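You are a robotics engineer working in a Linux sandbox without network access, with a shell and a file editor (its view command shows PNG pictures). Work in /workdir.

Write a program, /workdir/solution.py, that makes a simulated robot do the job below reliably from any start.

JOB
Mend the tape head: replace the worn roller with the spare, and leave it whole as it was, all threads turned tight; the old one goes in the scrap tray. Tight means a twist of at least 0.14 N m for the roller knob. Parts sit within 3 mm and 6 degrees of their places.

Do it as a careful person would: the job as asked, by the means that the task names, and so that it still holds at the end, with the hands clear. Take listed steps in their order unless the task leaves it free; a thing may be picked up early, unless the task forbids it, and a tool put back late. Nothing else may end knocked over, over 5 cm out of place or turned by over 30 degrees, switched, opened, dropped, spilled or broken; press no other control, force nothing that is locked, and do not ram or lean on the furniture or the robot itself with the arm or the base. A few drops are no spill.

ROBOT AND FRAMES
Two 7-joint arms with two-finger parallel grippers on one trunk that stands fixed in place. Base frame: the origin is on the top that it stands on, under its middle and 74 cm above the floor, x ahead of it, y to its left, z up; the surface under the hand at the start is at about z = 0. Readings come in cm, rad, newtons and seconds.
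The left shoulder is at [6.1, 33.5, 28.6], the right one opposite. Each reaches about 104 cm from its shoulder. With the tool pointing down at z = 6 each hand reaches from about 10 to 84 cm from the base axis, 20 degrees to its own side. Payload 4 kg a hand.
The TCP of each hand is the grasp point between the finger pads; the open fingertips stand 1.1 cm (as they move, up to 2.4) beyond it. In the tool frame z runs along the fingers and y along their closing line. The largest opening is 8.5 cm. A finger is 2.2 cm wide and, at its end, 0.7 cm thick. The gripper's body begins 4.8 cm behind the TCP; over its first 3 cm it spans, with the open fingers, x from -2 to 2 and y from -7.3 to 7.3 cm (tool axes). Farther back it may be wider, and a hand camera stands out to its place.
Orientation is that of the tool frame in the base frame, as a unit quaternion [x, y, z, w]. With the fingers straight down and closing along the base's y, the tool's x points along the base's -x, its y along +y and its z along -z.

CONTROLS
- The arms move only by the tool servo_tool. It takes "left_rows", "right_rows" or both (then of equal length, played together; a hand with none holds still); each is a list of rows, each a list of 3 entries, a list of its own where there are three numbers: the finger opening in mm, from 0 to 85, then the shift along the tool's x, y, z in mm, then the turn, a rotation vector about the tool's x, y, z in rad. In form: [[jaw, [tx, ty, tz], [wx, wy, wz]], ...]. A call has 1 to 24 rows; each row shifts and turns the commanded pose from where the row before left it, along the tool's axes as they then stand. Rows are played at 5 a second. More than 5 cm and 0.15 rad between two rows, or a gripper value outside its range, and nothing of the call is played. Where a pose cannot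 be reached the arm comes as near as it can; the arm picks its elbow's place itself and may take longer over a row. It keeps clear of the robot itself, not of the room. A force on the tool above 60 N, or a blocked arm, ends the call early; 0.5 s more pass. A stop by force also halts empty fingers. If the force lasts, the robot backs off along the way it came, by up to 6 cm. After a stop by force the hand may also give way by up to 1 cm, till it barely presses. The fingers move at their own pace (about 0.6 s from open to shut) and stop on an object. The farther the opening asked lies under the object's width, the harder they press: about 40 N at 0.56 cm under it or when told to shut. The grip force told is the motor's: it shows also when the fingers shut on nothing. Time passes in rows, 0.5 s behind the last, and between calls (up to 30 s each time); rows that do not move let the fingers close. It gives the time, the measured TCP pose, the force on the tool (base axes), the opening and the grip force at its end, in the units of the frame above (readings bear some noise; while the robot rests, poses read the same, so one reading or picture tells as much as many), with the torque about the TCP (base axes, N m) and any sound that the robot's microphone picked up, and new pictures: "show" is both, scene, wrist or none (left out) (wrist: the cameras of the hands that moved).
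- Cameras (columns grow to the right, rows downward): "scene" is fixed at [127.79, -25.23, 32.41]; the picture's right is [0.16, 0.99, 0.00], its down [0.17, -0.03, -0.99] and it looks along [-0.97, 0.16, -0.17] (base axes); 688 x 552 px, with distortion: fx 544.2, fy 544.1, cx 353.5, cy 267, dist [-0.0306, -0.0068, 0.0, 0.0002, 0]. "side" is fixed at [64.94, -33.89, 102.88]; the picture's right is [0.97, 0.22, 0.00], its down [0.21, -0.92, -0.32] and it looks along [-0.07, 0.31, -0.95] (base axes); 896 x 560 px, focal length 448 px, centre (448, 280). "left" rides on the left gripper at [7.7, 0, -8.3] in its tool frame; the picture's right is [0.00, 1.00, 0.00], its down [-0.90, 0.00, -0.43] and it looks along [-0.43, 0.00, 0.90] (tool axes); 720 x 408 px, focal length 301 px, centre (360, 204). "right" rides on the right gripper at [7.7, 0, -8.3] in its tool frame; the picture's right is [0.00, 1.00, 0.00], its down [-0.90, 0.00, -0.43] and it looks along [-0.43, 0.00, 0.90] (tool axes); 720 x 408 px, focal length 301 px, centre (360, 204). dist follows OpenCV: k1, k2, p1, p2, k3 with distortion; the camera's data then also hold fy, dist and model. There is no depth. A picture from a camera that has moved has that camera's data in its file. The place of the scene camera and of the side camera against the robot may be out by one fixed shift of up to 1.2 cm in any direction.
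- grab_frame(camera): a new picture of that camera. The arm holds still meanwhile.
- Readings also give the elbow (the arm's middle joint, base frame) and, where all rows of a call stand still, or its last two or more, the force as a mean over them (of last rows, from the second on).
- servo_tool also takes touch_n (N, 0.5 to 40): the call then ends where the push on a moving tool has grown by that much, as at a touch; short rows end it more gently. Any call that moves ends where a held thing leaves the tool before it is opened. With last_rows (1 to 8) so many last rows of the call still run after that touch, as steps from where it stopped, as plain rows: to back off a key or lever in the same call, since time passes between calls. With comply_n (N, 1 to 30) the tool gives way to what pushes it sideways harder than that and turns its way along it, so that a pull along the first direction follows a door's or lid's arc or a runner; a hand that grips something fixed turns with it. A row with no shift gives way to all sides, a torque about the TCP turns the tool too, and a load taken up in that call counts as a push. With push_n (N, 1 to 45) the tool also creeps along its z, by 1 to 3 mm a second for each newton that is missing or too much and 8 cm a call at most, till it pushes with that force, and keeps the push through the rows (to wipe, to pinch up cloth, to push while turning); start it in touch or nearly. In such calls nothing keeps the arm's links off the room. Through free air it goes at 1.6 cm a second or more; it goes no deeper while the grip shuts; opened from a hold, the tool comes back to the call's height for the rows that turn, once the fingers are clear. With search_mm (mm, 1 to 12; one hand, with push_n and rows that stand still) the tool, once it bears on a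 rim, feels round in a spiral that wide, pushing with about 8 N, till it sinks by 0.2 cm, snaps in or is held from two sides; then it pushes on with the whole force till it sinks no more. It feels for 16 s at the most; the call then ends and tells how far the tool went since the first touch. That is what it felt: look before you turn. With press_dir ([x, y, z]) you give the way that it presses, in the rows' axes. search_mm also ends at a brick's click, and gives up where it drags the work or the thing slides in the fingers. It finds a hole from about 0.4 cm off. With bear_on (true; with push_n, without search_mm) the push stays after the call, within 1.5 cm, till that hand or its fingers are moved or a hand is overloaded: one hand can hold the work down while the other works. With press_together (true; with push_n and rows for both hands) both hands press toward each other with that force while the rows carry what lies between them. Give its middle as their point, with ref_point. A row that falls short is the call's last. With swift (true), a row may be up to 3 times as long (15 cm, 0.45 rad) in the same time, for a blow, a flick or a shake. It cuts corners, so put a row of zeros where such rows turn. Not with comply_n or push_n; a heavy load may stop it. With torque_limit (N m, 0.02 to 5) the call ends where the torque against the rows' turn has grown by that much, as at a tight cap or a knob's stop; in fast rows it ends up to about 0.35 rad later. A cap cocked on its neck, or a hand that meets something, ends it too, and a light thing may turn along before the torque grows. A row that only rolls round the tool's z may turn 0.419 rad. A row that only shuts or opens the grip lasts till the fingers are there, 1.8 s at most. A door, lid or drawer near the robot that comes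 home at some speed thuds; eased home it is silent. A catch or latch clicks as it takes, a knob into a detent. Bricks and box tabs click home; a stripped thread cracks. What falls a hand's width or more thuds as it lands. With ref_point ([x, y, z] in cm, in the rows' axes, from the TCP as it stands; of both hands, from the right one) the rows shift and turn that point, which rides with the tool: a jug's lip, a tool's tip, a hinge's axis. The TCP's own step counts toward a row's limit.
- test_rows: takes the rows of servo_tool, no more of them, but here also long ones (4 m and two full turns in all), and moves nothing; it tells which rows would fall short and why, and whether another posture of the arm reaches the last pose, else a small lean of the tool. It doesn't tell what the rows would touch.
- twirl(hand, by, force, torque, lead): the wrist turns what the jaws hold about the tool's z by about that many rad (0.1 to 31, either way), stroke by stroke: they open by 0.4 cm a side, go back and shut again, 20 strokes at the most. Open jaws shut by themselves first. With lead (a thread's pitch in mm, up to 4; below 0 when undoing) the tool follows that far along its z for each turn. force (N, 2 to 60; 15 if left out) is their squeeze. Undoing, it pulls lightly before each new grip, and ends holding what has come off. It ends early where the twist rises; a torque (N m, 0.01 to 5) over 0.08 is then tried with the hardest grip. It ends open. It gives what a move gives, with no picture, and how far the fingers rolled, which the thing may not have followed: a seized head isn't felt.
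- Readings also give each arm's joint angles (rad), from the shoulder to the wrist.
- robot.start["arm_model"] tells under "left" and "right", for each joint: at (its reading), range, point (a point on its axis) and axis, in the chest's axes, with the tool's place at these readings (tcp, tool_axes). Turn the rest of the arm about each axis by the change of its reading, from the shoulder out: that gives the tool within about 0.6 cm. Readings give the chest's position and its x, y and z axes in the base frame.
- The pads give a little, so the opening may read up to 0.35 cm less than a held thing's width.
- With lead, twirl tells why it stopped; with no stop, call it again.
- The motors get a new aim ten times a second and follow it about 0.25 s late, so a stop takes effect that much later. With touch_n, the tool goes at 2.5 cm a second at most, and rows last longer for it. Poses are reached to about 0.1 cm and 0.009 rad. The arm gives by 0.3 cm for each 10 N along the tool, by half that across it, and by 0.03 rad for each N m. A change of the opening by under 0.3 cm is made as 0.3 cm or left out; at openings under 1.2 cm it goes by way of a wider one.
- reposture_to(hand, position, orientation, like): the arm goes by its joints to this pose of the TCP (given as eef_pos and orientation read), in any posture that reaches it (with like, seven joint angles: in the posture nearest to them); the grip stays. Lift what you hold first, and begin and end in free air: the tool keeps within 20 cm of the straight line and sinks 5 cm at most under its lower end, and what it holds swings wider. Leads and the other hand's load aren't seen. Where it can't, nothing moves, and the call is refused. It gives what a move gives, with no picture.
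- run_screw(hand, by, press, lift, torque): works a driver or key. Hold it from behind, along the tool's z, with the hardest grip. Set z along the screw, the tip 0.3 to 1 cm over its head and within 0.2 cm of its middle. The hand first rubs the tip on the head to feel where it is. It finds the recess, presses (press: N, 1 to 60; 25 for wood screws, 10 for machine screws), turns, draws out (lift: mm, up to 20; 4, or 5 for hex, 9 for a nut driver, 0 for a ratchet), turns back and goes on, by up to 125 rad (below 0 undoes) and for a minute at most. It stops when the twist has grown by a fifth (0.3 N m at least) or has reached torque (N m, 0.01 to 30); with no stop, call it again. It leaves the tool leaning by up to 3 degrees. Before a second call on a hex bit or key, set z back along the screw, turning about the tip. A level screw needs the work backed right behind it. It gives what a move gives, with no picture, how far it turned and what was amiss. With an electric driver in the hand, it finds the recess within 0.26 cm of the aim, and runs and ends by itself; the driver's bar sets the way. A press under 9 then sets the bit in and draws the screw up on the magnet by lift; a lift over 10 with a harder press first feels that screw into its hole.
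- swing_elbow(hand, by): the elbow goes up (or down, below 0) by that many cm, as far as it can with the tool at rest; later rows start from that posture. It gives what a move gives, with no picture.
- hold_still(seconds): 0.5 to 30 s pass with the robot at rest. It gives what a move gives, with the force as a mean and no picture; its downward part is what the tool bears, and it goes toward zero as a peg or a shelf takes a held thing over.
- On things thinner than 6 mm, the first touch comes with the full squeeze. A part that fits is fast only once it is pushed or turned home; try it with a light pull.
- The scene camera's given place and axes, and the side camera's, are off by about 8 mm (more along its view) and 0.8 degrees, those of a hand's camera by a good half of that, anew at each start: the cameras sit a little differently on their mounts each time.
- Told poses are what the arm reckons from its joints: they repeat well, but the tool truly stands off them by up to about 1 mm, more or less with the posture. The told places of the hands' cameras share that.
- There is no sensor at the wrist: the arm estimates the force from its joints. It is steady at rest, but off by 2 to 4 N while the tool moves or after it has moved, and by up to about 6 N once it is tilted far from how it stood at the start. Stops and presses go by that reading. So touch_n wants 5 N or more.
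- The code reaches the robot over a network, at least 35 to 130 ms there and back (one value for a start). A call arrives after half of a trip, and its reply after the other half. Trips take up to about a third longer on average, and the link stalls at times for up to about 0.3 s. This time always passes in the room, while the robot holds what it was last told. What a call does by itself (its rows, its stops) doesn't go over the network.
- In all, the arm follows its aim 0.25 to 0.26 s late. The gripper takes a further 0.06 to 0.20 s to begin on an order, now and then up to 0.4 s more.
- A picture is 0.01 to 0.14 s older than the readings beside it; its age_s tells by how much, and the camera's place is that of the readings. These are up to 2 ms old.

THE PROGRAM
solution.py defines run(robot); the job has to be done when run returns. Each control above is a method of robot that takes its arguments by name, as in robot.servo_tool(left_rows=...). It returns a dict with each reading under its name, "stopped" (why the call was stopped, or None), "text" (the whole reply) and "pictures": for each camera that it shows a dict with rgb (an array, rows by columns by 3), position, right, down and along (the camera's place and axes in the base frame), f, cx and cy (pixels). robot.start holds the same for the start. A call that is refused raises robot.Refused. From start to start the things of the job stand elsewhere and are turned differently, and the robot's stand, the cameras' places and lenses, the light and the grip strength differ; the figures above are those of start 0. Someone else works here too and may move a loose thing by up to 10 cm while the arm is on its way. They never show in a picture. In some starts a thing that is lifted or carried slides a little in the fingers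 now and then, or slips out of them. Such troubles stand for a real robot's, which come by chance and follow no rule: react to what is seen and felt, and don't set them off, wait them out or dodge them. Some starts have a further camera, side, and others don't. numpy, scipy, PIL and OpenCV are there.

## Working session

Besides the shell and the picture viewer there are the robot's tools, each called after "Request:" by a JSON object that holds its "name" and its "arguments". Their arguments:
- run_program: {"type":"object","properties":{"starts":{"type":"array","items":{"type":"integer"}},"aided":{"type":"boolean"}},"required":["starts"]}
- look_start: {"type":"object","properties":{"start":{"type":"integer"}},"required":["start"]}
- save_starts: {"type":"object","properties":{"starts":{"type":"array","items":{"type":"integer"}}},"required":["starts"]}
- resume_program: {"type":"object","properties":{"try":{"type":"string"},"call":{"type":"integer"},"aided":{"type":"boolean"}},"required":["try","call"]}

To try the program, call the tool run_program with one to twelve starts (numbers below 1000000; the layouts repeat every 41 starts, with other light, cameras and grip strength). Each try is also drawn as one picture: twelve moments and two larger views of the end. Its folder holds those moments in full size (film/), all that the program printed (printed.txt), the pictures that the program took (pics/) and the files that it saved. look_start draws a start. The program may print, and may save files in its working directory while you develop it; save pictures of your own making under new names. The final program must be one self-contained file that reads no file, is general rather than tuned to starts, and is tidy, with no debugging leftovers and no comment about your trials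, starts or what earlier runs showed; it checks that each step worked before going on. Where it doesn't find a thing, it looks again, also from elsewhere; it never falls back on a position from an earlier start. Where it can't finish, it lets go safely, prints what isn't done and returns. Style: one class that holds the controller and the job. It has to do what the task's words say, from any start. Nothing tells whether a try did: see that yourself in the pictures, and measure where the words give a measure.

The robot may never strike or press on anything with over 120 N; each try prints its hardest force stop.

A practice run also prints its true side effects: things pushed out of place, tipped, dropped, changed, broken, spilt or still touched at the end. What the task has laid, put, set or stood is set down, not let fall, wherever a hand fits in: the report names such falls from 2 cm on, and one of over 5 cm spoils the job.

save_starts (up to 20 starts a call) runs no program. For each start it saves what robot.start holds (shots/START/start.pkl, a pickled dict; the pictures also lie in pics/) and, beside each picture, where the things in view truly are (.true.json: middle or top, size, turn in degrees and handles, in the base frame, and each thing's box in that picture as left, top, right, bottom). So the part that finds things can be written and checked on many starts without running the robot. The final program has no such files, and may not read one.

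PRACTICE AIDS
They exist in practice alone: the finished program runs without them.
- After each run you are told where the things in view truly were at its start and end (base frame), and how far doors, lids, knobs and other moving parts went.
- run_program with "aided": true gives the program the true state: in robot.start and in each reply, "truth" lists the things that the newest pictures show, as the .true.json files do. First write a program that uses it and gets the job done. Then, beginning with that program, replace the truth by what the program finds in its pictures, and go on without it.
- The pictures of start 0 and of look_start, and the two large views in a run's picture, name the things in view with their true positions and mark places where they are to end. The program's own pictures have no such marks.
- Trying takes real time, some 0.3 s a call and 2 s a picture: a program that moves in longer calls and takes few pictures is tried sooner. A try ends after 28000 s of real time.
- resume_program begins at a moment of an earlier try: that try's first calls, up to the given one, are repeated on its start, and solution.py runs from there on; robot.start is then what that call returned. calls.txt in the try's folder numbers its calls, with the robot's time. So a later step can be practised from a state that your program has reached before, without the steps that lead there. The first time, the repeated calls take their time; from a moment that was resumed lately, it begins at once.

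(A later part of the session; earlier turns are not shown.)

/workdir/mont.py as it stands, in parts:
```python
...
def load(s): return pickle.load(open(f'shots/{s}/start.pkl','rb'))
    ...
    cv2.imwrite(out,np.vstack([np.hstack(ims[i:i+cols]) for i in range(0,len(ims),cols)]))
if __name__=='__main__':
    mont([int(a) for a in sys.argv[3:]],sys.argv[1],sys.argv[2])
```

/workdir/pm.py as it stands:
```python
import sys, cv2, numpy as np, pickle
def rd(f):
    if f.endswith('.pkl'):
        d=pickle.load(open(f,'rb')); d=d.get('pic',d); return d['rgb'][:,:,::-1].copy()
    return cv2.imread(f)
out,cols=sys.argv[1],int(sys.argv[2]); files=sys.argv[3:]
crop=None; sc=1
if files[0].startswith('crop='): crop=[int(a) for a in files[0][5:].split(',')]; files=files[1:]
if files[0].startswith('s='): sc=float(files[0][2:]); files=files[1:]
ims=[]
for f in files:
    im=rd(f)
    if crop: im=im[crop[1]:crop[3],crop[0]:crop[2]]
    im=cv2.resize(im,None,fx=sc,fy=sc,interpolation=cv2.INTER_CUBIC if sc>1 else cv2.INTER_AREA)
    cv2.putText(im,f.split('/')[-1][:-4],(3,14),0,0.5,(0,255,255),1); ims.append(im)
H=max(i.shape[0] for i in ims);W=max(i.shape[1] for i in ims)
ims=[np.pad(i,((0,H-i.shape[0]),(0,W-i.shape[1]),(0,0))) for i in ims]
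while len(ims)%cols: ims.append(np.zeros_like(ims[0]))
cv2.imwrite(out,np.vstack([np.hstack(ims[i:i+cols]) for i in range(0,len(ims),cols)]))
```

View /workdir/start0/pics/000_scene.png

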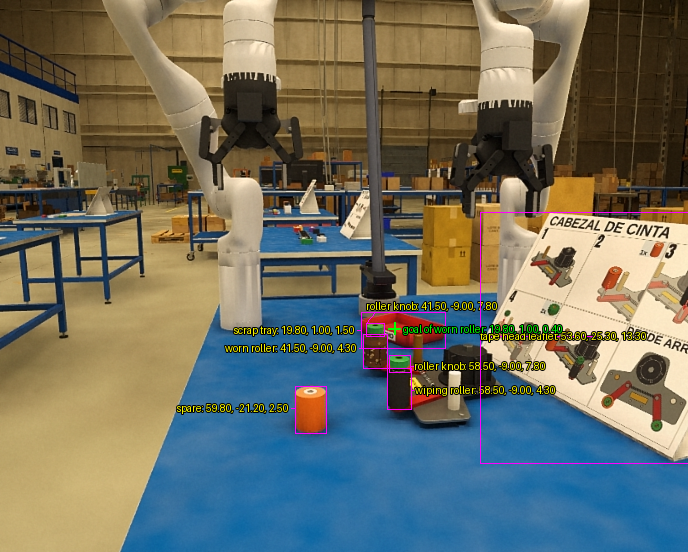

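View /workdir/start0/pics/000_side.png

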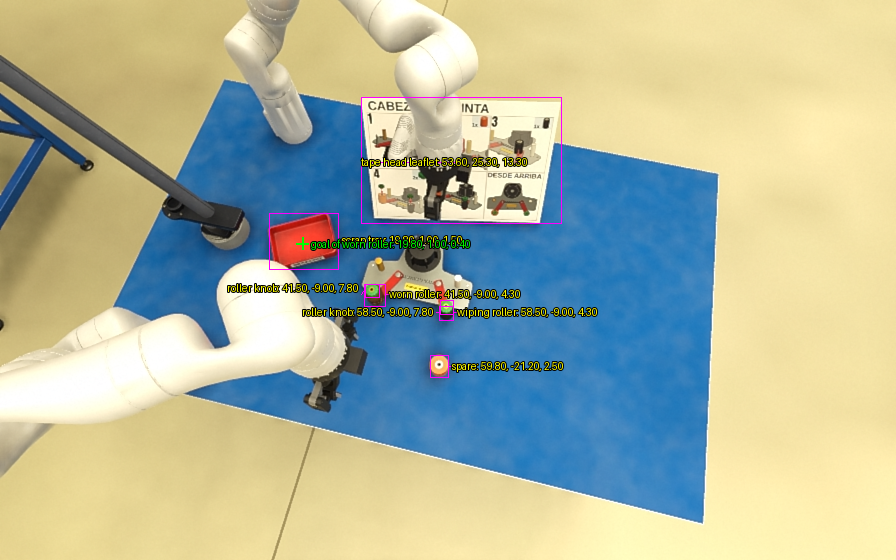

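```bash
cd /workdir && R=runs/012_start0 && python3 pm.py v/a.png 2 $R/sv0.pkl $R/sv1.pkl $R/cal0.pkl $R/cal1.pkl runs/012_start27/sv0.pkl runs/012_start27/sv1.pkl && python3 pm.py v/b.png 2 runs/005_start0/up2.pkl runs/005_start0/a1.pkl runs/005_start0/t1.pkl runs/006_start0/s2.pkl runs/006_start0/k1.pkl $R/s1.pkl; cat start0/pics/000_right.json; python3 -c "
import pickle
st=pickle.load(open('shots/0/start.pkl','rb'))
for k,v in st.items():
    if k not in('pictures','text'): print(k, str(v)[:900])
print({k:(v if k!='rgb' else v.shape) for k,v in st['pictures']['scene'].items()})
print({k:(v if k!='rgb' else v.shape) for k,v in st['pictures']['right'].items()})
"
```

```text
{"position": [38.7, -28.28, 40.51], "right": [-0.0027, 1.0, 0.0013], "down": [0.9019, 0.0018, 0.4319], "along": [0.4319, 0.0023, -0.9019], "f": 300.8, "cx": 360.0, "cy": 204.0, "age_s": 0.046}stopped None
t 0.0
left_eef_pos [53.93, 6.84, 28.36]
left_orientation [0.0, 1.0, 0.0, 0.0]
left_wrist_force [0.0, 0.0, 0.0]
left_torque [0.0, 0.0, 0.0]
left_finger_gap 8.51
left_finger_force 0.1
left_joint angles [0.281, 0.63, -0.436, 1.103, 0.253, 1.456, 2.471]
left_elbow [29.81, 26.8, 62.71]
right_eef_pos [46.39, -28.34, 32.25]
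right_orientation [-0.001, 1.0, 0.0, 0.001]
right_wrist_force [0.0, 0.0, 0.0]
right_torque [0.0, 0.0, 0.0]
right_finger_gap 8.51
right_finger_force 0.2
right_joint angles [-0.716, 0.572, -1.393, 1.51, 0.564, 1.525, 2.47]
right_elbow [22.1, -48.4, 64.3]
chest position [-0.01, 0.0, 28.59]
chest axes [[1.0, 0.0, 0.0], [0.0, 1.0, 0.0], [0.0, 0.0, 1.0]]
arm_model {'left': {'at': [0.2803, 0.63076, -0.43546, 1.10357, 0.2529, 1.45578, 2.47191], 'range': [[-3.05433, 3.05433], [-2.19911, 2.19911], [-3.05433, 3.05433], [0.03491, 2.53073], [-3.05433, 3.05433], [-2.04204, 2.04204], [-3.05433, 3.05433]], 'point': [[6.0, 33.0, -12.83], [6.15, 33.52, 0.0], [18.25, 30.7, 16.99], [29.8, 26.77, 34.14], [45.68, 13.43, 31.93], [53.92, 6.88, 30.73], [53.92, 6.86, 13.98]], 'axis': [[0.0, 0.0, -1.0], [0.2767, 0.961, 0.0], [0.5667, -0.1632, 0.8076], [0.5783, 0.777, -0.2488], [0.7793, -0.6163, -0.1136], [0.6203, 0.7844, -0.0002], [0.0007, -0.0009, -1.0]], 'slides': [False, False, False, False, False, False, False], 'tcp': [53.93, 6.84, -0.22], 'tool_axes': [[-1.0, -0.0005, -0.0007], [-0.0005, 1.0, -0.0009], [0.0007, -0.0009, -1.0]]}, 'right': {'at': [-0.71471, 0.57282, -1.39207, 1.50971, 0.56322, 1.52472, 2.47051], 'range': [[-3.05433, 3.05433], [-2.19911, 2.19911], 
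{'position': array([127.79, -25.23,  32.41]), 'right': array([0.1642, 0.9864, 0.    ]), 'down': array([ 0.1677, -0.0279, -0.9854]), 'along': array([-0.9721,  0.1618, -0.17  ]), 'f': 544.2, 'cx': 353.5, 'cy': 267.0, 'fy': 544.1, 'dist': array([-0.0306, -0.0068,  0.    ,  0.0002,  0.    ]), 'model': 'radial', 'age_s': 0.036, 'rgb': (552, 688, 3)}
{'position': array([ 38.7 , -28.28,  40.51]), 'right': array([-0.0027,  1.    ,  0.0013]), 'down': array([0.9019, 0.0018, 0.4319]), 'along': array([ 0.4319,  0.0023, -0.9019]), 'f': 300.8, 'cx': 360.0, 'cy': 204.0, 'age_s': 0.046, 'rgb': (408, 720, 3)}
```

View /workdir/v/a.png

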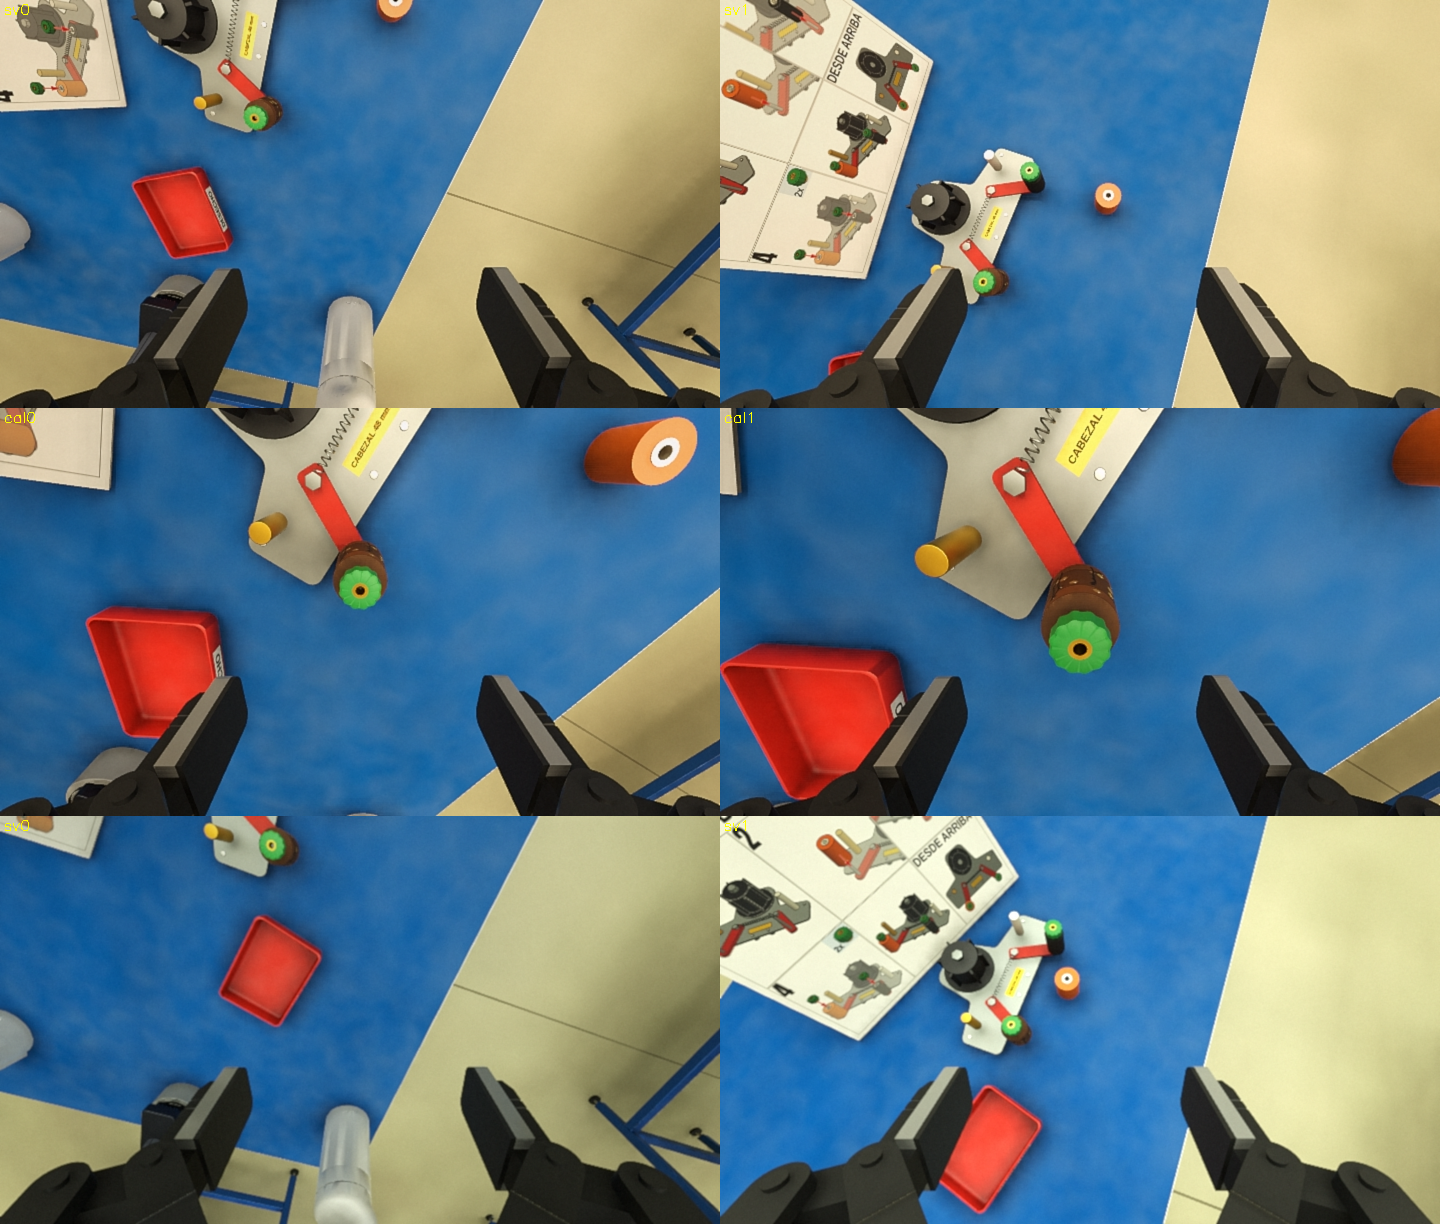

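View /workdir/v/b.png

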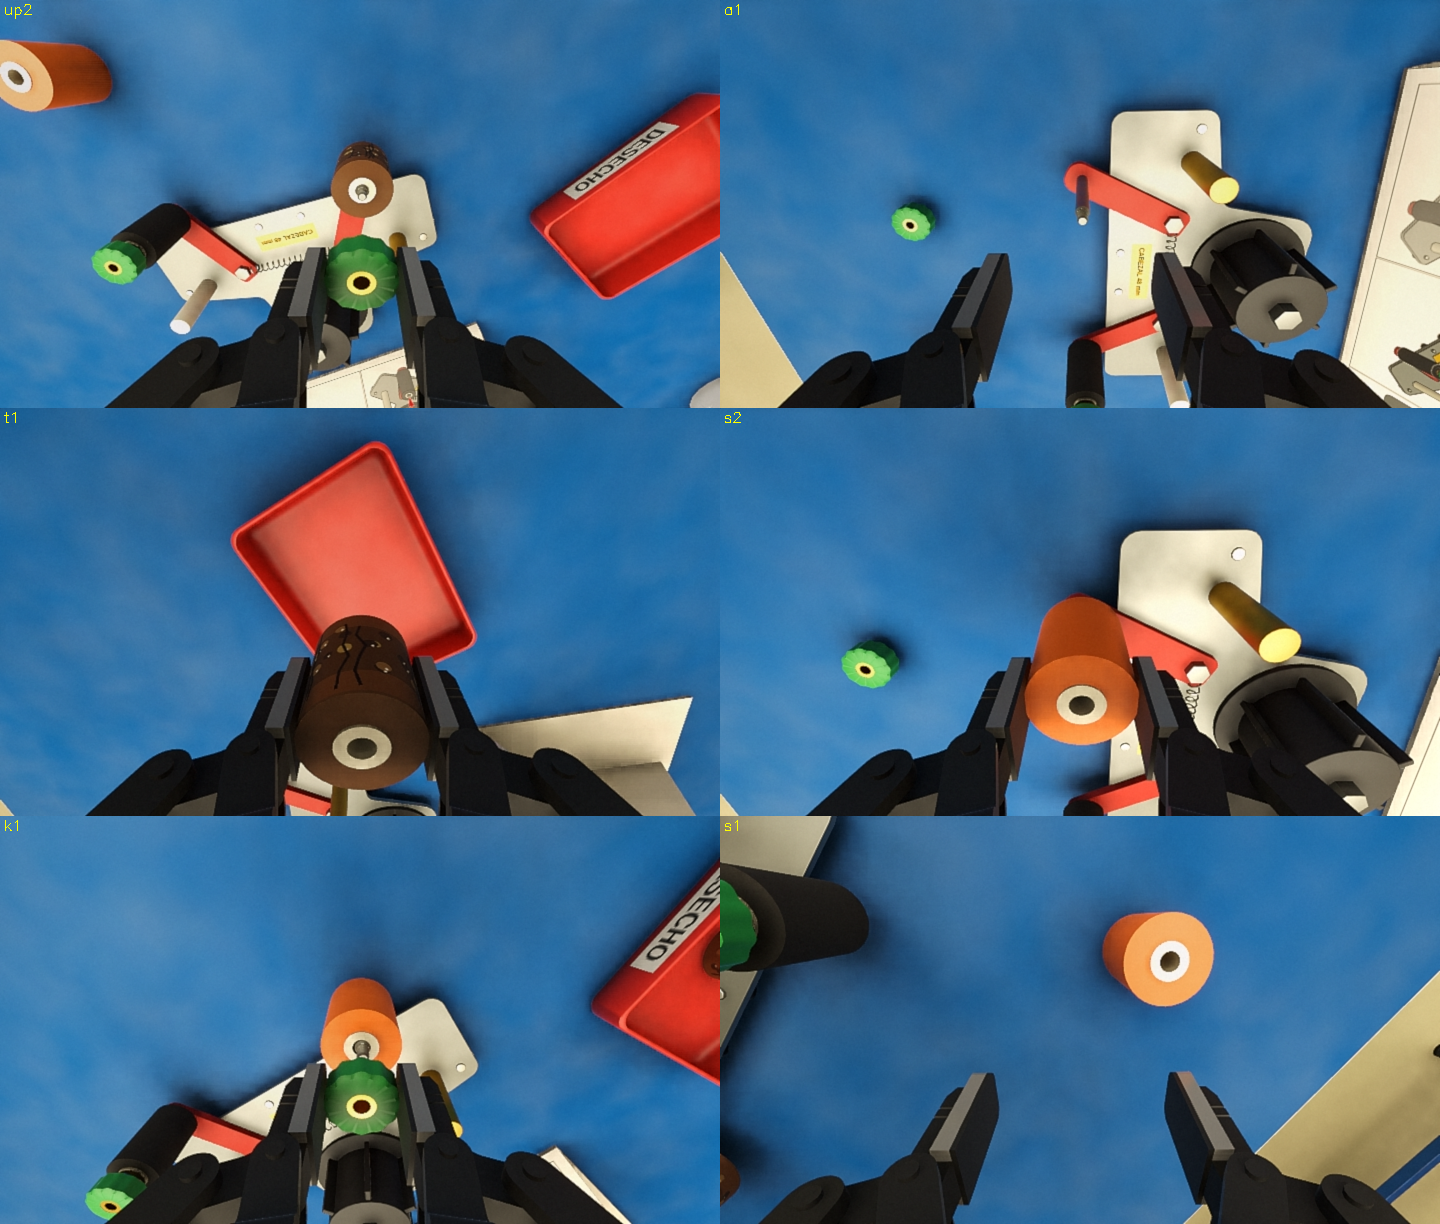

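```bash
cd /workdir && cat dev/e7.py | head -40; python3 -c "
import pickle,numpy as np
for s in range(60):
    st=pickle.load(open(f'shots/{s}/start.pkl','rb'))
    p=st['pictures']['right'];q=st['pictures']['left']
    print(s,'dist' in p,'dist' in q,p['f'],q['f'],p['rgb'].shape[:2],end=' | ')
"
cat > dev/ortho.py <<'E'
import pickle,sys,numpy as np,cv2
def proj(p,P):
    d=P-p['position']; z=d@p['along']
    return np.stack([p['cx']+p['f']*(d@p['right'])/z, p['cy']+p['f']*(d@p['down'])/z],-1)
def ortho(p,z,x0,x1,y0,y1,s):
    X,Y=np.meshgrid(np.arange(x0,x1,s),np.arange(y1,y0,-s))
    uv=proj(p,np.stack([X,Y,0*X+z],-1)).astype(np.float32)
    return cv2.remap(p['rgb'],uv[...,0],uv[...,1],cv2.INTER_LINEAR)
if __name__=='__main__':
    ims=[]
    for f,z in (('runs/012_start0/sv1.pkl',0.8),('runs/012_start0/sv1.pkl',8),('runs/005_start0/a1.pkl',0.8),('runs/005_start0/a1.pkl',7.5)):
        p=pickle.load(open(f,'rb'))['pic']
        im=ortho(p,z,41.5-8,41.5+25,-9-5,-9+23,.05)[:,:,::-1].copy()
        for u in range(-5,25,5):
            cv2.line(im,(int((u+8)*20),0),(int((u+8)*20),im.shape[0]),(0,255,255),1); cv2.putText(im,str(u),(int((u+8)*20)+2,12),0,.45,(0,255,255))
        for v in range(0,23,5):
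            cv2.line(im,(0,int((23-v)*20)),(im.shape[1],int((23-v)*20)),(0,255,255),1); cv2.putText(im,str(v),(2,int((23-v)*20)-2),0,.45,(0,255,255))
        ims.append(im)
    cv2.imwrite('v/a.png',np.vstack([np.hstack(ims[:2]),np.hstack(ims[2:])]))
E
python3 dev/ortho.py
```

```text
def run(robot):
    b = B(robot)
    sp = [t for t in robot.start['truth'] if t['name'] == 'spare'][0]['centre']
    h = 'right'; o = 'left'
    def test(h, p, R):
        out = robot.test_rows(**{h+'_rows': b.rows(h, p, R, step=30, rstep=1.0)})
        print('  TEST', {k: v for k, v in out.items() if k not in ('truth', 'pictures')})
    def Q(): print('    q', b.last[h+'_joint angles'], b.last[h+'_elbow'])
    for a in (h, o): b.move(a, np.r_[b.cmd[a][0][:2], 40], v=False)
    b.move(o, [25, 60, 40], down(0.9))
    az = np.arctan2(sp[1]+33, sp[0]-6); r = np.hypot(sp[1]+33, sp[0]-6)
    b.move(h, [45, -25, 35], down(-1.3), v=False); Q()
    b.move(h, [45, -25, 35], down(-2.6)); Q(); b.kn(h, 'v0', ())
    if r > 70:
        test(h, [sp[0], sp[1], 20], down(az-np.pi))
        R = down(az-np.pi, -0.95); test(h, [sp[0], sp[1], 14], R)
        b.move(h, np.r_[sp[:2], 3.5]-R[:, 2]*12, R); Q(); b.kn(h, 'v1', ())
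        b.move(h, np.r_[sp[:2], 3.5], R, step=2); Q(); b.kn('side', 'v2', ()); b.kn('scene', 'v3', ()); b.kn(h, 'v4', ())
    else:
        test(h, [sp[0], sp[1], 20], down(az-np.pi))
        for yaw, tilt in ((az-np.pi, 0.5), (az-np.pi, 0.3), (az-np.pi/2, 0)):
            test(h, [sp[0], sp[1], 4], down(yaw, tilt))
        b.move(h, [28, -12, 25], down(az-np.pi)); Q()
        R = down(az-np.pi, 0.5)
        b.move(h, np.r_[sp[:2], 3.5]-R[:, 2]*12, R); Q(); b.kn(h, 'v1', ())
        b.move(h, np.r_[sp[:2], 3.5], R, step=2); Q(); b.kn('side', 'v2', ()); b.kn('scene', 'v3', ()); b.kn(h, 'v4', ())
    b.grip(h, 0); b.move(h, b.cmd[h][0]+[0, 0, 12]); Q(); b.kn(h, 'v5', ('spare',))
    b.move(h, [30, -12, 25]); Q()
    p, R = b.pose(h); q = np.array(b.last[h+'_joint angles']); q[6] += 1.0
    R2 = R @ Rot.from_rotvec([0, 0, -1.0]).as_matrix()
    out = b.call('reposture_to', hand=h, position=p.tolist(), orientation=Rot.from_matrix(R2).as_quat().tolist(), like=q.tolist()); b.show(h, 'rep', p, R2); b.extra(out); Q()
    b.sync(h); b.move(h, b.cmd[h][0]); Q()
    out = b.call('swing_elbow', hand=h, by=10.0); b.show(h, 'sw'); b.extra(out); Q()
0 False False 300.8 300.8 (408, 720) | 1 False False 300.8 300.8 (408, 720) | 2 False False 300.8 300.8 (408, 720) | 3 False False 300.8 300.8 (408, 720) | 4 False False 300.8 300.8 (408, 720) | 5 False False 300.8 300.8 (408, 720) | 6 False False 300.8 300.8 (408, 720) | 7 False False 300.8 300.8 (408, 720) | 8 False False 300.8 300.8 (408, 720) | 9 False False 300.8 300.8 (408, 720) | 10 False False 300.8 300.8 (408, 720) | 11 False False 300.8 300.8 (408, 720) | 12 False False 300.8 300.8 (408, 720) | 13 False False 300.8 300.8 (408, 720) | 14 False False 300.8 300.8 (408, 720) | 15 False False 300.8 300.8 (408, 720) | 16 False False 300.8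 300.8 (408, 720) | 17 False False 300.8 300.8 (408, 720) | 18 False False 300.8 300.8 (408, 720) | 19 False False 300.8 300.8 (408, 720) | 20 False False 300.8 300.8 (408, 720) | 21 False False 300.8 300.8 (408, 720) | 22 False False 300.8 300.8 (408, 720) | 23 False False 300.8 300.8 (408, 720) | 24 False False 300.8 300.8 (408, 720) | 25 False False 300.8 300.8 (408, 720) | 26 False False 300.8 300.8 (408, 720) | 27 False False 300.8 300.8 (408, 720) | 28 False False 300.8 300.8 (408, 720) | 29 False False 300.8 300.8 (408, 720) | 30 False False 300.8 300.8 (408, 720) | 31 False False 300.8 300.8 (408, 720) | 32 False False 300.8 300.8 (408, 720) | 33 False False 300.8 300.8 (408, 720) | 34 False False 300.8 300.8 (408, 720) | 35 False False 300.8 300.8 (408, 720) | 36 False False 300.8 300.8 (408, 720) | 37 False False 300.8 300.8 (408, 720) | 38 False False 300.8 300.8 (408, 720) | 39 False False 300.8 300.8 (408, 720) | 40 False False 300.8 300.8 (408, 720) | 41 False False 300.8 300.8 (408, 720) | 42 False False 300.8 300.8 (408, 720) | 43 False False 300.8 300.8 (408, 720) | 44 False False 300.8 300.8 (408, 720) | 45 False False 300.8 300.8 (408, 720) | 46 False False 300.8 300.8 (408, 720) | 47 False False 300.8 300.8 (408, 720) | 48 False False 300.8 300.8 (408, 720) | 49 False False 300.8 300.8 (408, 720) | 50 False False 300.8 300.8 (408, 720) | 51 False False 300.8 300.8 (408, 720) | 52 False False 300.8 300.8 (408, 720) | 53 False False 300.8 300.8 (408, 720) | 54 False False 300.8 300.8 (408, 720) | 55 False False 300.8 300.8 (408, 720) | 56 False False 300.8 300.8 (408, 720) | 57 False False 300.8 300.8 (408, 720) | 58 False False 300.8 300.8 (408, 720) | 59 False False 300.8 300.8 (408, 720) | 
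```

View /workdir/v/a.png

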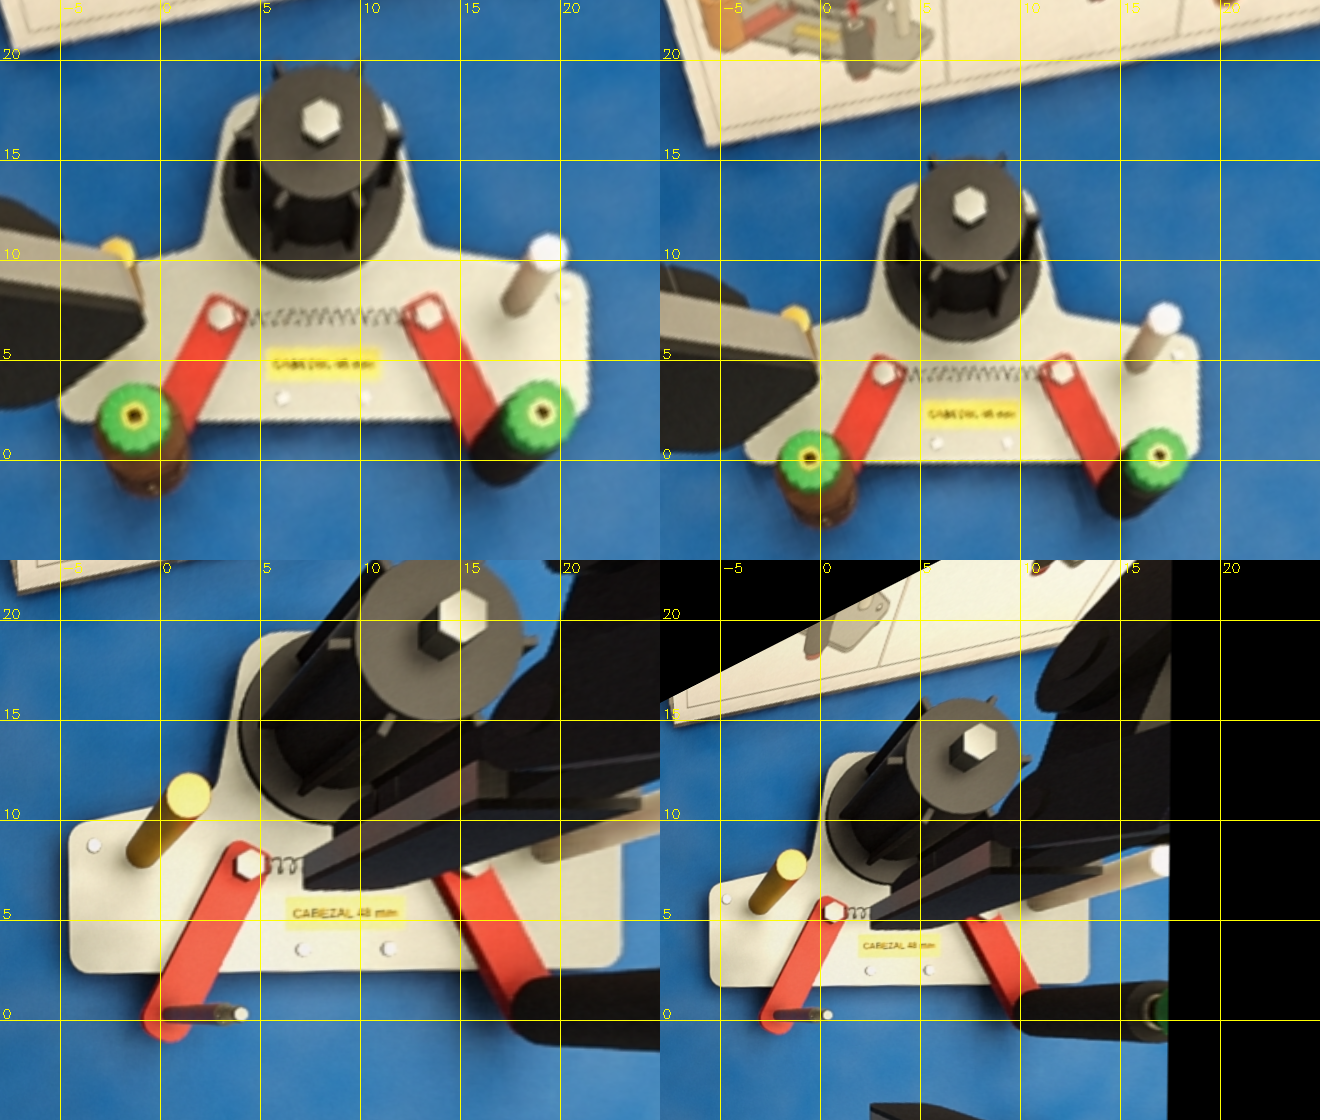

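```bash
cd /workdir
cat > dev/col.py <<'E'
import pickle,json,glob,numpy as np,cv2,collections
from ortho import proj
S=collections.defaultdict(list)
def add(name,p,P):
    uv=proj(p,np.array(P,float)); h,w=p['rgb'].shape[:2]
    ok=(uv[:,0]>3)&(uv[:,0]<w-3)&(uv[:,1]>3)&(uv[:,1]<250)
    if ok.mean()<.9: return
    hsv=cv2.cvtColor(cv2.GaussianBlur(p['rgb'],(0,0),.8),cv2.COLOR_RGB2HSV).astype(int)
    v=hsv[uv[ok,1].astype(int),uv[ok,0].astype(int)]; v[:,0]=np.where(v[:,0]>160,v[:,0]-180,v[:,0])
    S[name].append(np.median(v,0))
a=np.linspace(0,6.28,16,endpoint=False); C=np.c_[np.cos(a),np.sin(a),0*a]
def do(p,things):
    for t in things:
        if 'centre' not in t: continue
        c=np.array(t['centre']); d=p['position']-c; d[2]=0; d/=np.linalg.norm(d); n=np.linalg.norm(p['position']-c)
        ang=np.degrees(np.arccos((p['position']-c)[2]/n))
        if t['name']=='spare':
            add('spare top',p,c+[0,0,2.5]+C*1.45)
            if ang>25: add('spare side',p,[c+2*d+[0,0,z] for z in (-.8,-.4,0,.4)])
            add('mat',p,c*[1,1,0]+C*8)
        if t['name']=='roller knob': add('knob top',p,c+[0,0,.85]+C*1.0)
        if t['name']=='worn roller' and ang>25: add('worn side',p,[c+2*d+[0,0,z] for z in (-1.2,-.8,-.4,0,.4)])
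        if t['name']=='wiping roller' and ang>25: add('wipe side',p,[c+1.6*d+[0,0,z] for z in (-1.2,-.8,-.4,0,.4)])
        if t['name']=='scrap tray': add('tray',p,c*[1,1,0]+C*2)
for s in range(60):
    st=pickle.load(open(f'../shots/{s}/start.pkl','rb'))
    for h in ('left','right'):
        f=glob.glob(f'../shots/{s}/pics/*{h}.true.json')
        if f: do(st['pictures'][h],json.load(open(f[0]))['things'])
for f in glob.glob('../runs/012*/*.pkl'):
    d=pickle.load(open(f,'rb')); do(d['pic'],d['truth'])
for k,v in S.items():
    print(k,len(v)); print('   ',[np.percentile(np.array(v)[:,i],[0,3,10,50,90,97,100]).astype(int).tolist() for i in range(3)])
E
cd dev && python3 col.py; cd ..; python3 pm.py v/a.png 6 s=0.33 $(for s in $(seq 0 47); do echo shots/$s/pics/*_right.png; done)
```

```text
spare top 113
    [[12, 13, 13, 14, 16, 19, 25], [106, 129, 148, 180, 194, 208, 211], [163, 195, 225, 248, 255, 255, 255]]
spare side 141
    [[7, 9, 9, 10, 11, 12, 105], [150, 212, 220, 229, 235, 237, 243], [73, 94, 109, 132, 199, 213, 234]]
mat 49
    [[25, 43, 102, 104, 104, 105, 105], [147, 158, 166, 178, 183, 186, 193], [132, 134, 139, 160, 181, 187, 192]]
wipe side 102
    [[0, 0, 0, 15, 45, 105, 120], [0, 13, 18, 46, 96, 118, 217], [8, 11, 13, 20, 30, 35, 71]]
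knob top 256
    [[11, 25, 39, 58, 62, 78, 104], [78, 119, 128, 143, 163, 176, 238], [91, 134, 149, 178, 212, 222, 234]]
worn side 229
    [[5, 11, 11, 12, 14, 15, 106], [101, 121, 131, 159, 187, 193, 213], [25, 31, 36, 48, 66, 77, 110]]
tray 68
    [[2, 3, 3, 3, 4, 4, 4], [171, 176, 178, 201, 217, 221, 223], [187, 206, 214, 229, 254, 254, 255]]
```

View /workdir/v/a.png

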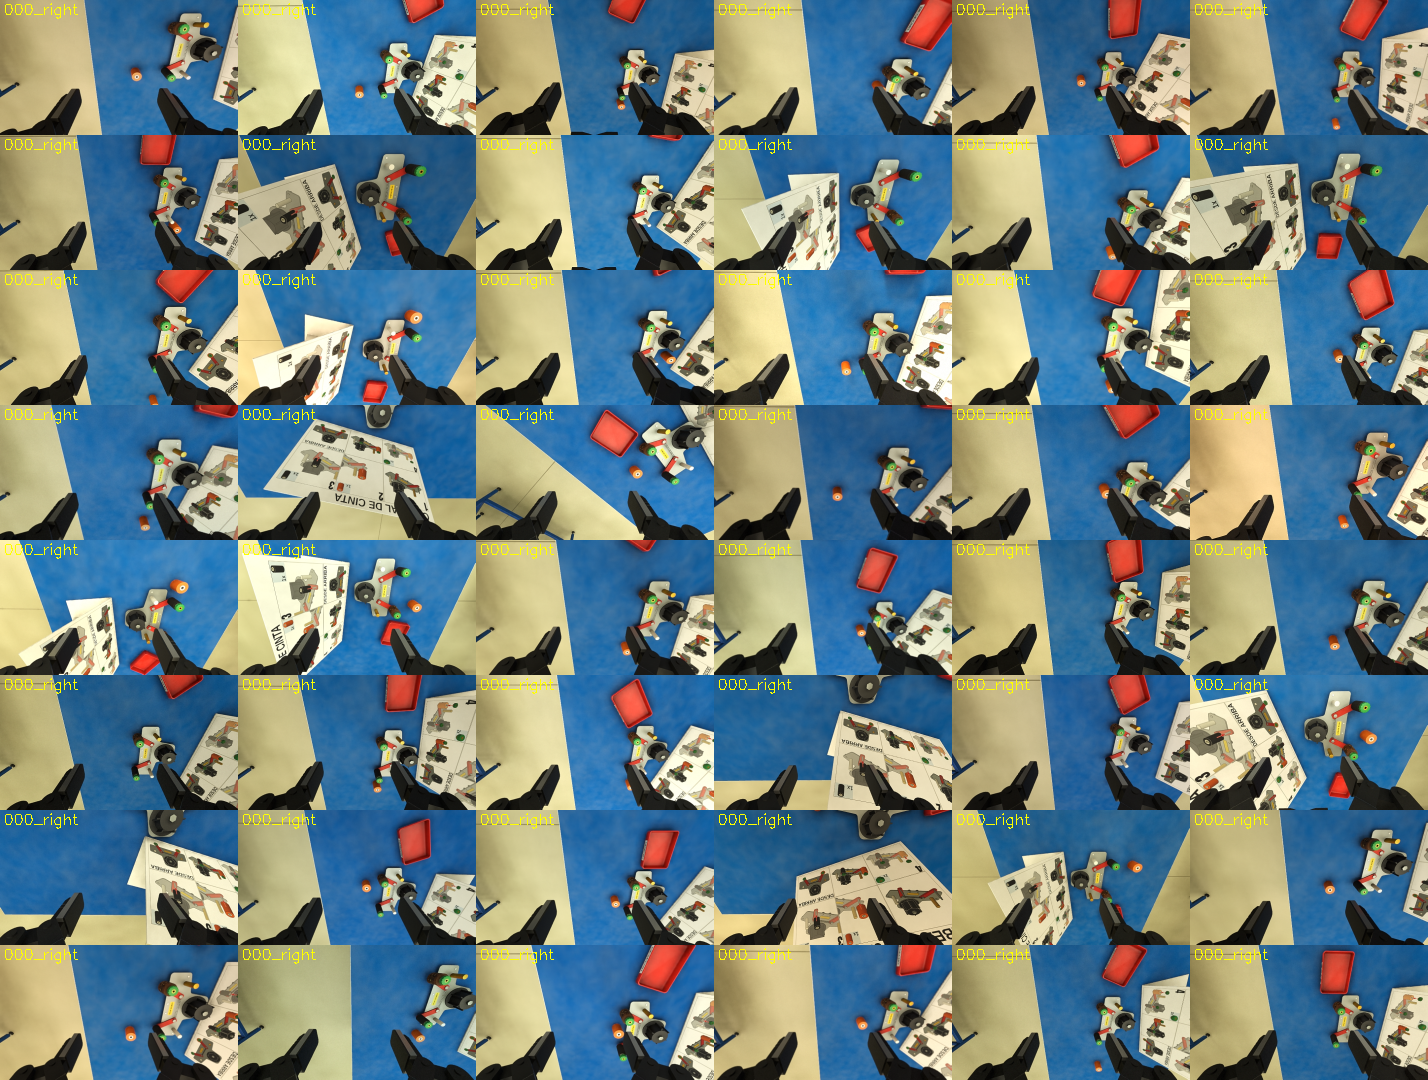

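```bash
cd /workdir && cat > dev/ring.py <<'E'
import pickle,glob,numpy as np,cv2
from types import SimpleNamespace as NS
from scipy.optimize import least_squares
from scipy.ndimage import gaussian_filter1d
from scipy.spatial.transform import Rotation as Rot
def view(p,c=np.zeros(6)):
    A=np.array([p['right'],p['down'],p['along']]).T
    v=NS(rgb=p['rgb'],f=p['f'],c=np.array([p['cx'],p['cy']]),pos=p['position']+A@c[:3],A=A@Rot.from_rotvec(c[3:]).as_matrix())
    h,s,val=cv2.cvtColor(cv2.GaussianBlur(p['rgb'],(0,0),.8),cv2.COLOR_RGB2HSV).astype(int).transpose(2,0,1)
    v.green=(h>=42)&(h<=85)&(s>80)&(val>30)
    v.orange=(h>=7)&(h<=21)&(((val>150)&(s>115))|((s>200)&(val>70)))
    return v
def proj(v,P):
    d=(P-v.pos)@v.A; return v.c+v.f*d[...,:2]/d[...,2:]
def cast(v,uv,z):
    d=np.r_[(uv-v.c)/v.f,1]@v.A.T; return v.pos+d*(z-v.pos[2])/d[2]
def edge(v,centre,radius,blend,reach,ang):
    sp=np.c_[np.cos(ang),np.sin(ang),0*ang]; st=radius+np.linspace(-reach,reach,41)
    uv=proj(v,centre+sp[:,None]*st[:,None]).astype(np.float32)
    prof=cv2.remap(v.rgb.astype(np.float32)@np.float32(blend),uv[...,0],uv[...,1],cv2.INTER_CUBIC)
    fall=-gaussian_filter1d(prof,2,axis=1,order=1,mode='nearest')
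    w=np.clip(fall-.6*fall.max(1,keepdims=True),1e-9,None)
    return centre+sp*((w@st)/w.sum(1))[:,None]
def ring(v,mask,guess,radius,blend):
    cs,hi=cv2.findContours(mask.astype(np.uint8),cv2.RETR_CCOMP,cv2.CHAIN_APPROX_NONE)
    best=None
    for c,l in zip(cs,hi[0] if cs else []):
        if l[3]<0 or len(c)<12: continue
        P=np.array([cast(v,u,guess[2]) for u in c[:,0]]); m=P.mean(0); r=np.linalg.norm(P-m,axis=1)
        if .6<r.mean()/radius<1.7 and r.std()<.2*r.mean() and np.linalg.norm(m-guess)<4: best=m,r.mean()
    if best is None: return None
    m,r=best
    for _ in range(2):
        P=edge(v,m,r,blend,.25,np.linspace(0,2*np.pi,60,endpoint=False))
        f=least_squares(lambda x:np.hypot(*(P[:,:2]-x[:2]).T)-x[2],np.r_[m[:2],r],loss='cauchy',f_scale=.02)
        m=np.r_[f.x[:2],m[2]]; r=f.x[2]
    return m,r,np.median(abs(f.fun))
KB=(1,-.5,0); SB=(0,0,1)
if __name__=='__main__':
  for s in (0,1,2,4,21,27,37,38,41,45):
    D=[pickle.load(open(f'../runs/012_start{s}/cal{i}.pkl','rb')) for i in range(8)]
    w=np.array([t['centre'] for d in D for t in d['truth'] if t['name']=='worn roller'][0]); w[2]=8.6
    ob=[]
    for d in D:
        v=view(d['pic']); r=ring(v,v.green,w,.6,KB)
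        if r: ob.append((d['pic'],proj(v,r[0]),r))
        else: print('  miss',(d['pose'][0]-w).round(1))
    def res(x,ob):
        out=[]
        for p,uv,_ in ob:
            A=np.array([p['right'],p['down'],p['along']]).T
            d=(x[6:]-p['position']-A@x[:3])@(A@Rot.from_rotvec(x[3:6]).as_matrix())
            out+=list((np.array([360,204])+p['f']*d[:2]/d[2]-uv)/.5)
        return np.r_[out,x[:3]/.4,x[3:6]/.008,(x[8]-8.6)/.05]
    f=least_squares(res,np.r_[np.zeros(6),w],args=(ob,)); x=f.x
    rr=[ring(view(p,x[:6]),view(p).green,x[6:],.6,KB)[1] for p,_,_ in ob]
    print(s,len(ob),'cam',x[:3].round(2),(x[3:6]*57.3).round(2),'knob err',(x[6:]-w).round(2),'px',(abs(f.fun[:2*len(ob)])*.5).max().round(2),'r',np.round(rr,3))
    pickle.dump(x,open(f'../runs/012_start{s}/calib.pk','wb'))
    for n in ('s0','s1','s2','s3','s4'):
        try: d=pickle.load(open(f'../runs/012_start{s}/{n}.pkl','rb'))
        except: continue
        t=[t for t in d['truth'] if t['name']=='spare']
        if not t: continue
        c=np.array(t[0]['centre'])+[0,0,2.5]; v=view(d['pic'],x[:6]); r=ring(v,v.orange,c,.85,SB)
        print('    ',n,t[0]['tilt'],r and ((r[0]-c).round(2),r[1].round(3),r[2].round(3)))
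E
cd dev && python3 ring.py
```

```text
0 8 cam [-0.03 -0.06  0.76] [ 0.17 -0.11  0.17] knob err [0.02 0.17 0.01] px 0.5 r [0.555 0.553 0.554 0.558 0.558 0.557 0.554 0.559]
     s0 0 (array([-0.01,  0.14,  0.  ]), np.float64(0.876), np.float64(0.006))
     s1 0 (array([-0.11,  0.18,  0.  ]), np.float64(0.872), np.float64(0.004))
     s2 0 (array([0.04, 0.22, 0.  ]), np.float64(0.87), np.float64(0.002))
     s3 0 (array([0.04, 0.2 , 0.  ]), np.float64(0.871), np.float64(0.005))
     s4 0 None
1 8 cam [-0.11 -0.3   0.08] [-0.04 -0.05  0.25] knob err [-0.05  0.08 -0.  ] px 0.27 r [0.551 0.548 0.551 0.55  0.555 0.555 0.552 0.555]
     s0 0 (array([-0.04,  0.12,  0.  ]), np.float64(0.872), np.float64(0.007))
     s1 0 (array([-0.08,  0.13,  0.  ]), np.float64(0.867), np.float64(0.005))
     s2 3 (array([-0.05,  0.18,  0.  ]), np.float64(0.875), np.float64(0.018))
     s3 3 (array([-0.05,  0.18, -0.  ]), np.float64(0.865), np.float64(0.019))
     s4 3 (array([-0.1 ,  0.18, -0.  ]), np.float64(0.871), np.float64(0.018))
2 8 cam [-0.02  0.12 -0.64] [-0.7   0.1   0.27] knob err [-0.08 -0.02 -0.01] px 0.48 r [0.556 0.55  0.556 0.552 0.557 0.556 0.556 0.557]
     s0 0 (array([-0.11, -0.1 ,  0.  ]), np.float64(0.878), np.float64(0.006))
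     s1 0 (array([-0.1 , -0.04,  0.  ]), np.float64(0.876), np.float64(0.005))
     s2 3 (array([-0.14,  0.16,  0.  ]), np.float64(0.881), np.float64(0.012))
     s3 3 (array([-0.12,  0.15,  0.  ]), np.float64(0.877), np.float64(0.011))
     s4 3 (array([-0.11,  0.14,  0.  ]), np.float64(0.878), np.float64(0.014))
4 8 cam [ 0.   -0.05  0.01] [-0.18  0.05 -0.18] knob err [ 0.07 -0.04  0.  ] px 0.4 r [0.55  0.548 0.545 0.549 0.556 0.551 0.556 0.554]
     s0 0 (array([ 0.09, -0.08,  0.  ]), np.float64(0.866), np.float64(0.004))
     s1 0 (array([ 0.03, -0.07,  0.  ]), np.float64(0.865), np.float64(0.004))
     s2 0 (array([ 0.1 , -0.07,  0.  ]), np.float64(0.867), np.float64(0.008))
     s3 0 (array([ 0.16, -0.04,  0.  ]), np.float64(0.858), np.float64(0.006))
     s4 0 (array([0.14, 0.01, 0.  ]), np.float64(0.866), np.float64(0.006))
21 8 cam [-0.3   0.21 -0.11] [-0.47 -0.16 -0.5 ] knob err [-0.12  0.04 -0.01] px 0.39 r [0.565 0.555 0.561 0.564 0.565 0.567 0.567 0.562]
     s0 0 (array([-0.07,  0.07,  0.  ]), np.float64(0.887), np.float64(0.003))
     s1 0 (array([-0.05,  0.05,  0.  ]), np.float64(0.881), np.float64(0.003))
     s2 5 (array([-0.05,  0.28,  0.  ]), np.float64(0.873), np.float64(0.024))
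     s3 5 (array([-0.2 ,  0.29, -0.  ]), np.float64(0.878), np.float64(0.027))
     s4 5 (array([-0.17,  0.24, -0.  ]), np.float64(0.875), np.float64(0.03))
27 8 cam [ 0.19  0.25 -0.23] [-0.34 -0.07  0.  ] knob err [-0.   -0.08 -0.01] px 0.26 r [0.567 0.559 0.562 0.576 0.568 0.566 0.568 0.571]
     s0 0 (array([-0.05, -0.12,  0.  ]), np.float64(0.888), np.float64(0.003))
     s1 0 (array([-0.04, -0.13,  0.  ]), np.float64(0.886), np.float64(0.004))
     s2 0 (array([ 0.  , -0.09,  0.  ]), np.float64(0.878), np.float64(0.006))
     s3 0 (array([-0.06, -0.16,  0.  ]), np.float64(0.885), np.float64(0.005))
     s4 0 (array([-0.08, -0.08,  0.  ]), np.float64(0.882), np.float64(0.006))
37 8 cam [-0.4   0.02  0.92] [ 0.08  0.11 -0.01] knob err [ 0.12 -0.16  0.02] px 0.32 r [0.555 0.548 0.554 0.555 0.557 0.555 0.559 0.552]
     s0 0 (array([ 0.19, -0.2 ,  0.  ]), np.float64(0.877), np.float64(0.005))
     s1 0 (array([ 0.17, -0.23,  0.  ]), np.float64(0.874), np.float64(0.003))
     s2 1 (array([ 0.03, -0.12,  0.  ]), np.float64(0.879), np.float64(0.006))
     s3 13 (array([-0.05,  0.33,  0.  ]), np.float64(0.832), np.float64(0.047))
     s4 13 (array([-0.09,  0.47,  0.  ]), np.float64(0.836), np.float64(0.037))
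38 8 cam [-0.01 -0.24  0.61] [ 0.17  0.32 -0.07] knob err [-0.16 -0.02 -0.  ] px 0.31 r [0.558 0.556 0.561 0.563 0.563 0.558 0.557 0.555]
     s0 0 (array([-0.15, -0.02,  0.  ]), np.float64(0.88), np.float64(0.005))
     s1 0 (array([-0.15, -0.03,  0.  ]), np.float64(0.88), np.float64(0.005))
     s2 9 (array([-0.29,  0.36, -0.  ]), np.float64(0.886), np.float64(0.033))
     s3 9 (array([-0.31,  0.33, -0.  ]), np.float64(0.885), np.float64(0.028))
     s4 9 (array([-0.29,  0.38,  0.  ]), np.float64(0.887), np.float64(0.034))
41 8 cam [-0.01 -0.35  0.42] [0.33 0.26 0.25] knob err [ 0.11 -0.    0.01] px 0.27 r [0.552 0.548 0.55  0.553 0.555 0.556 0.551 0.55 ]
     s0 0 (array([ 0.06, -0.1 ,  0.  ]), np.float64(0.873), np.float64(0.004))
     s1 0 (array([ 0.09, -0.08,  0.  ]), np.float64(0.872), np.float64(0.004))
     s2 9 (array([-0.11,  0.38, -0.  ]), np.float64(0.861), np.float64(0.034))
     s3 9 (array([-0.14,  0.37, -0.  ]), np.float64(0.874), np.float64(0.037))
     s4 9 (array([-0.03,  0.33, -0.  ]), np.float64(0.873), np.float64(0.029))
45 8 cam [-0.04 -0.12 -0.09] [ 0.09  0.24 -0.16] knob err [-0.09 -0.03  0.  ] px 0.3 r [0.569 0.563 0.565 0.575 0.575 0.573 0.568 0.568]
     s0 0 (array([-0.15, -0.07,  0.  ]), np.float64(0.893), np.float64(0.004))
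     s1 0 (array([-0.15, -0.08,  0.  ]), np.float64(0.891), np.float64(0.003))
     s2 0 (array([-0.08, -0.  ,  0.  ]), np.float64(0.884), np.float64(0.007))
     s3 2 (array([-0.23, -0.02, -0.  ]), np.float64(0.874), np.float64(0.006))
     s4 77 None
```

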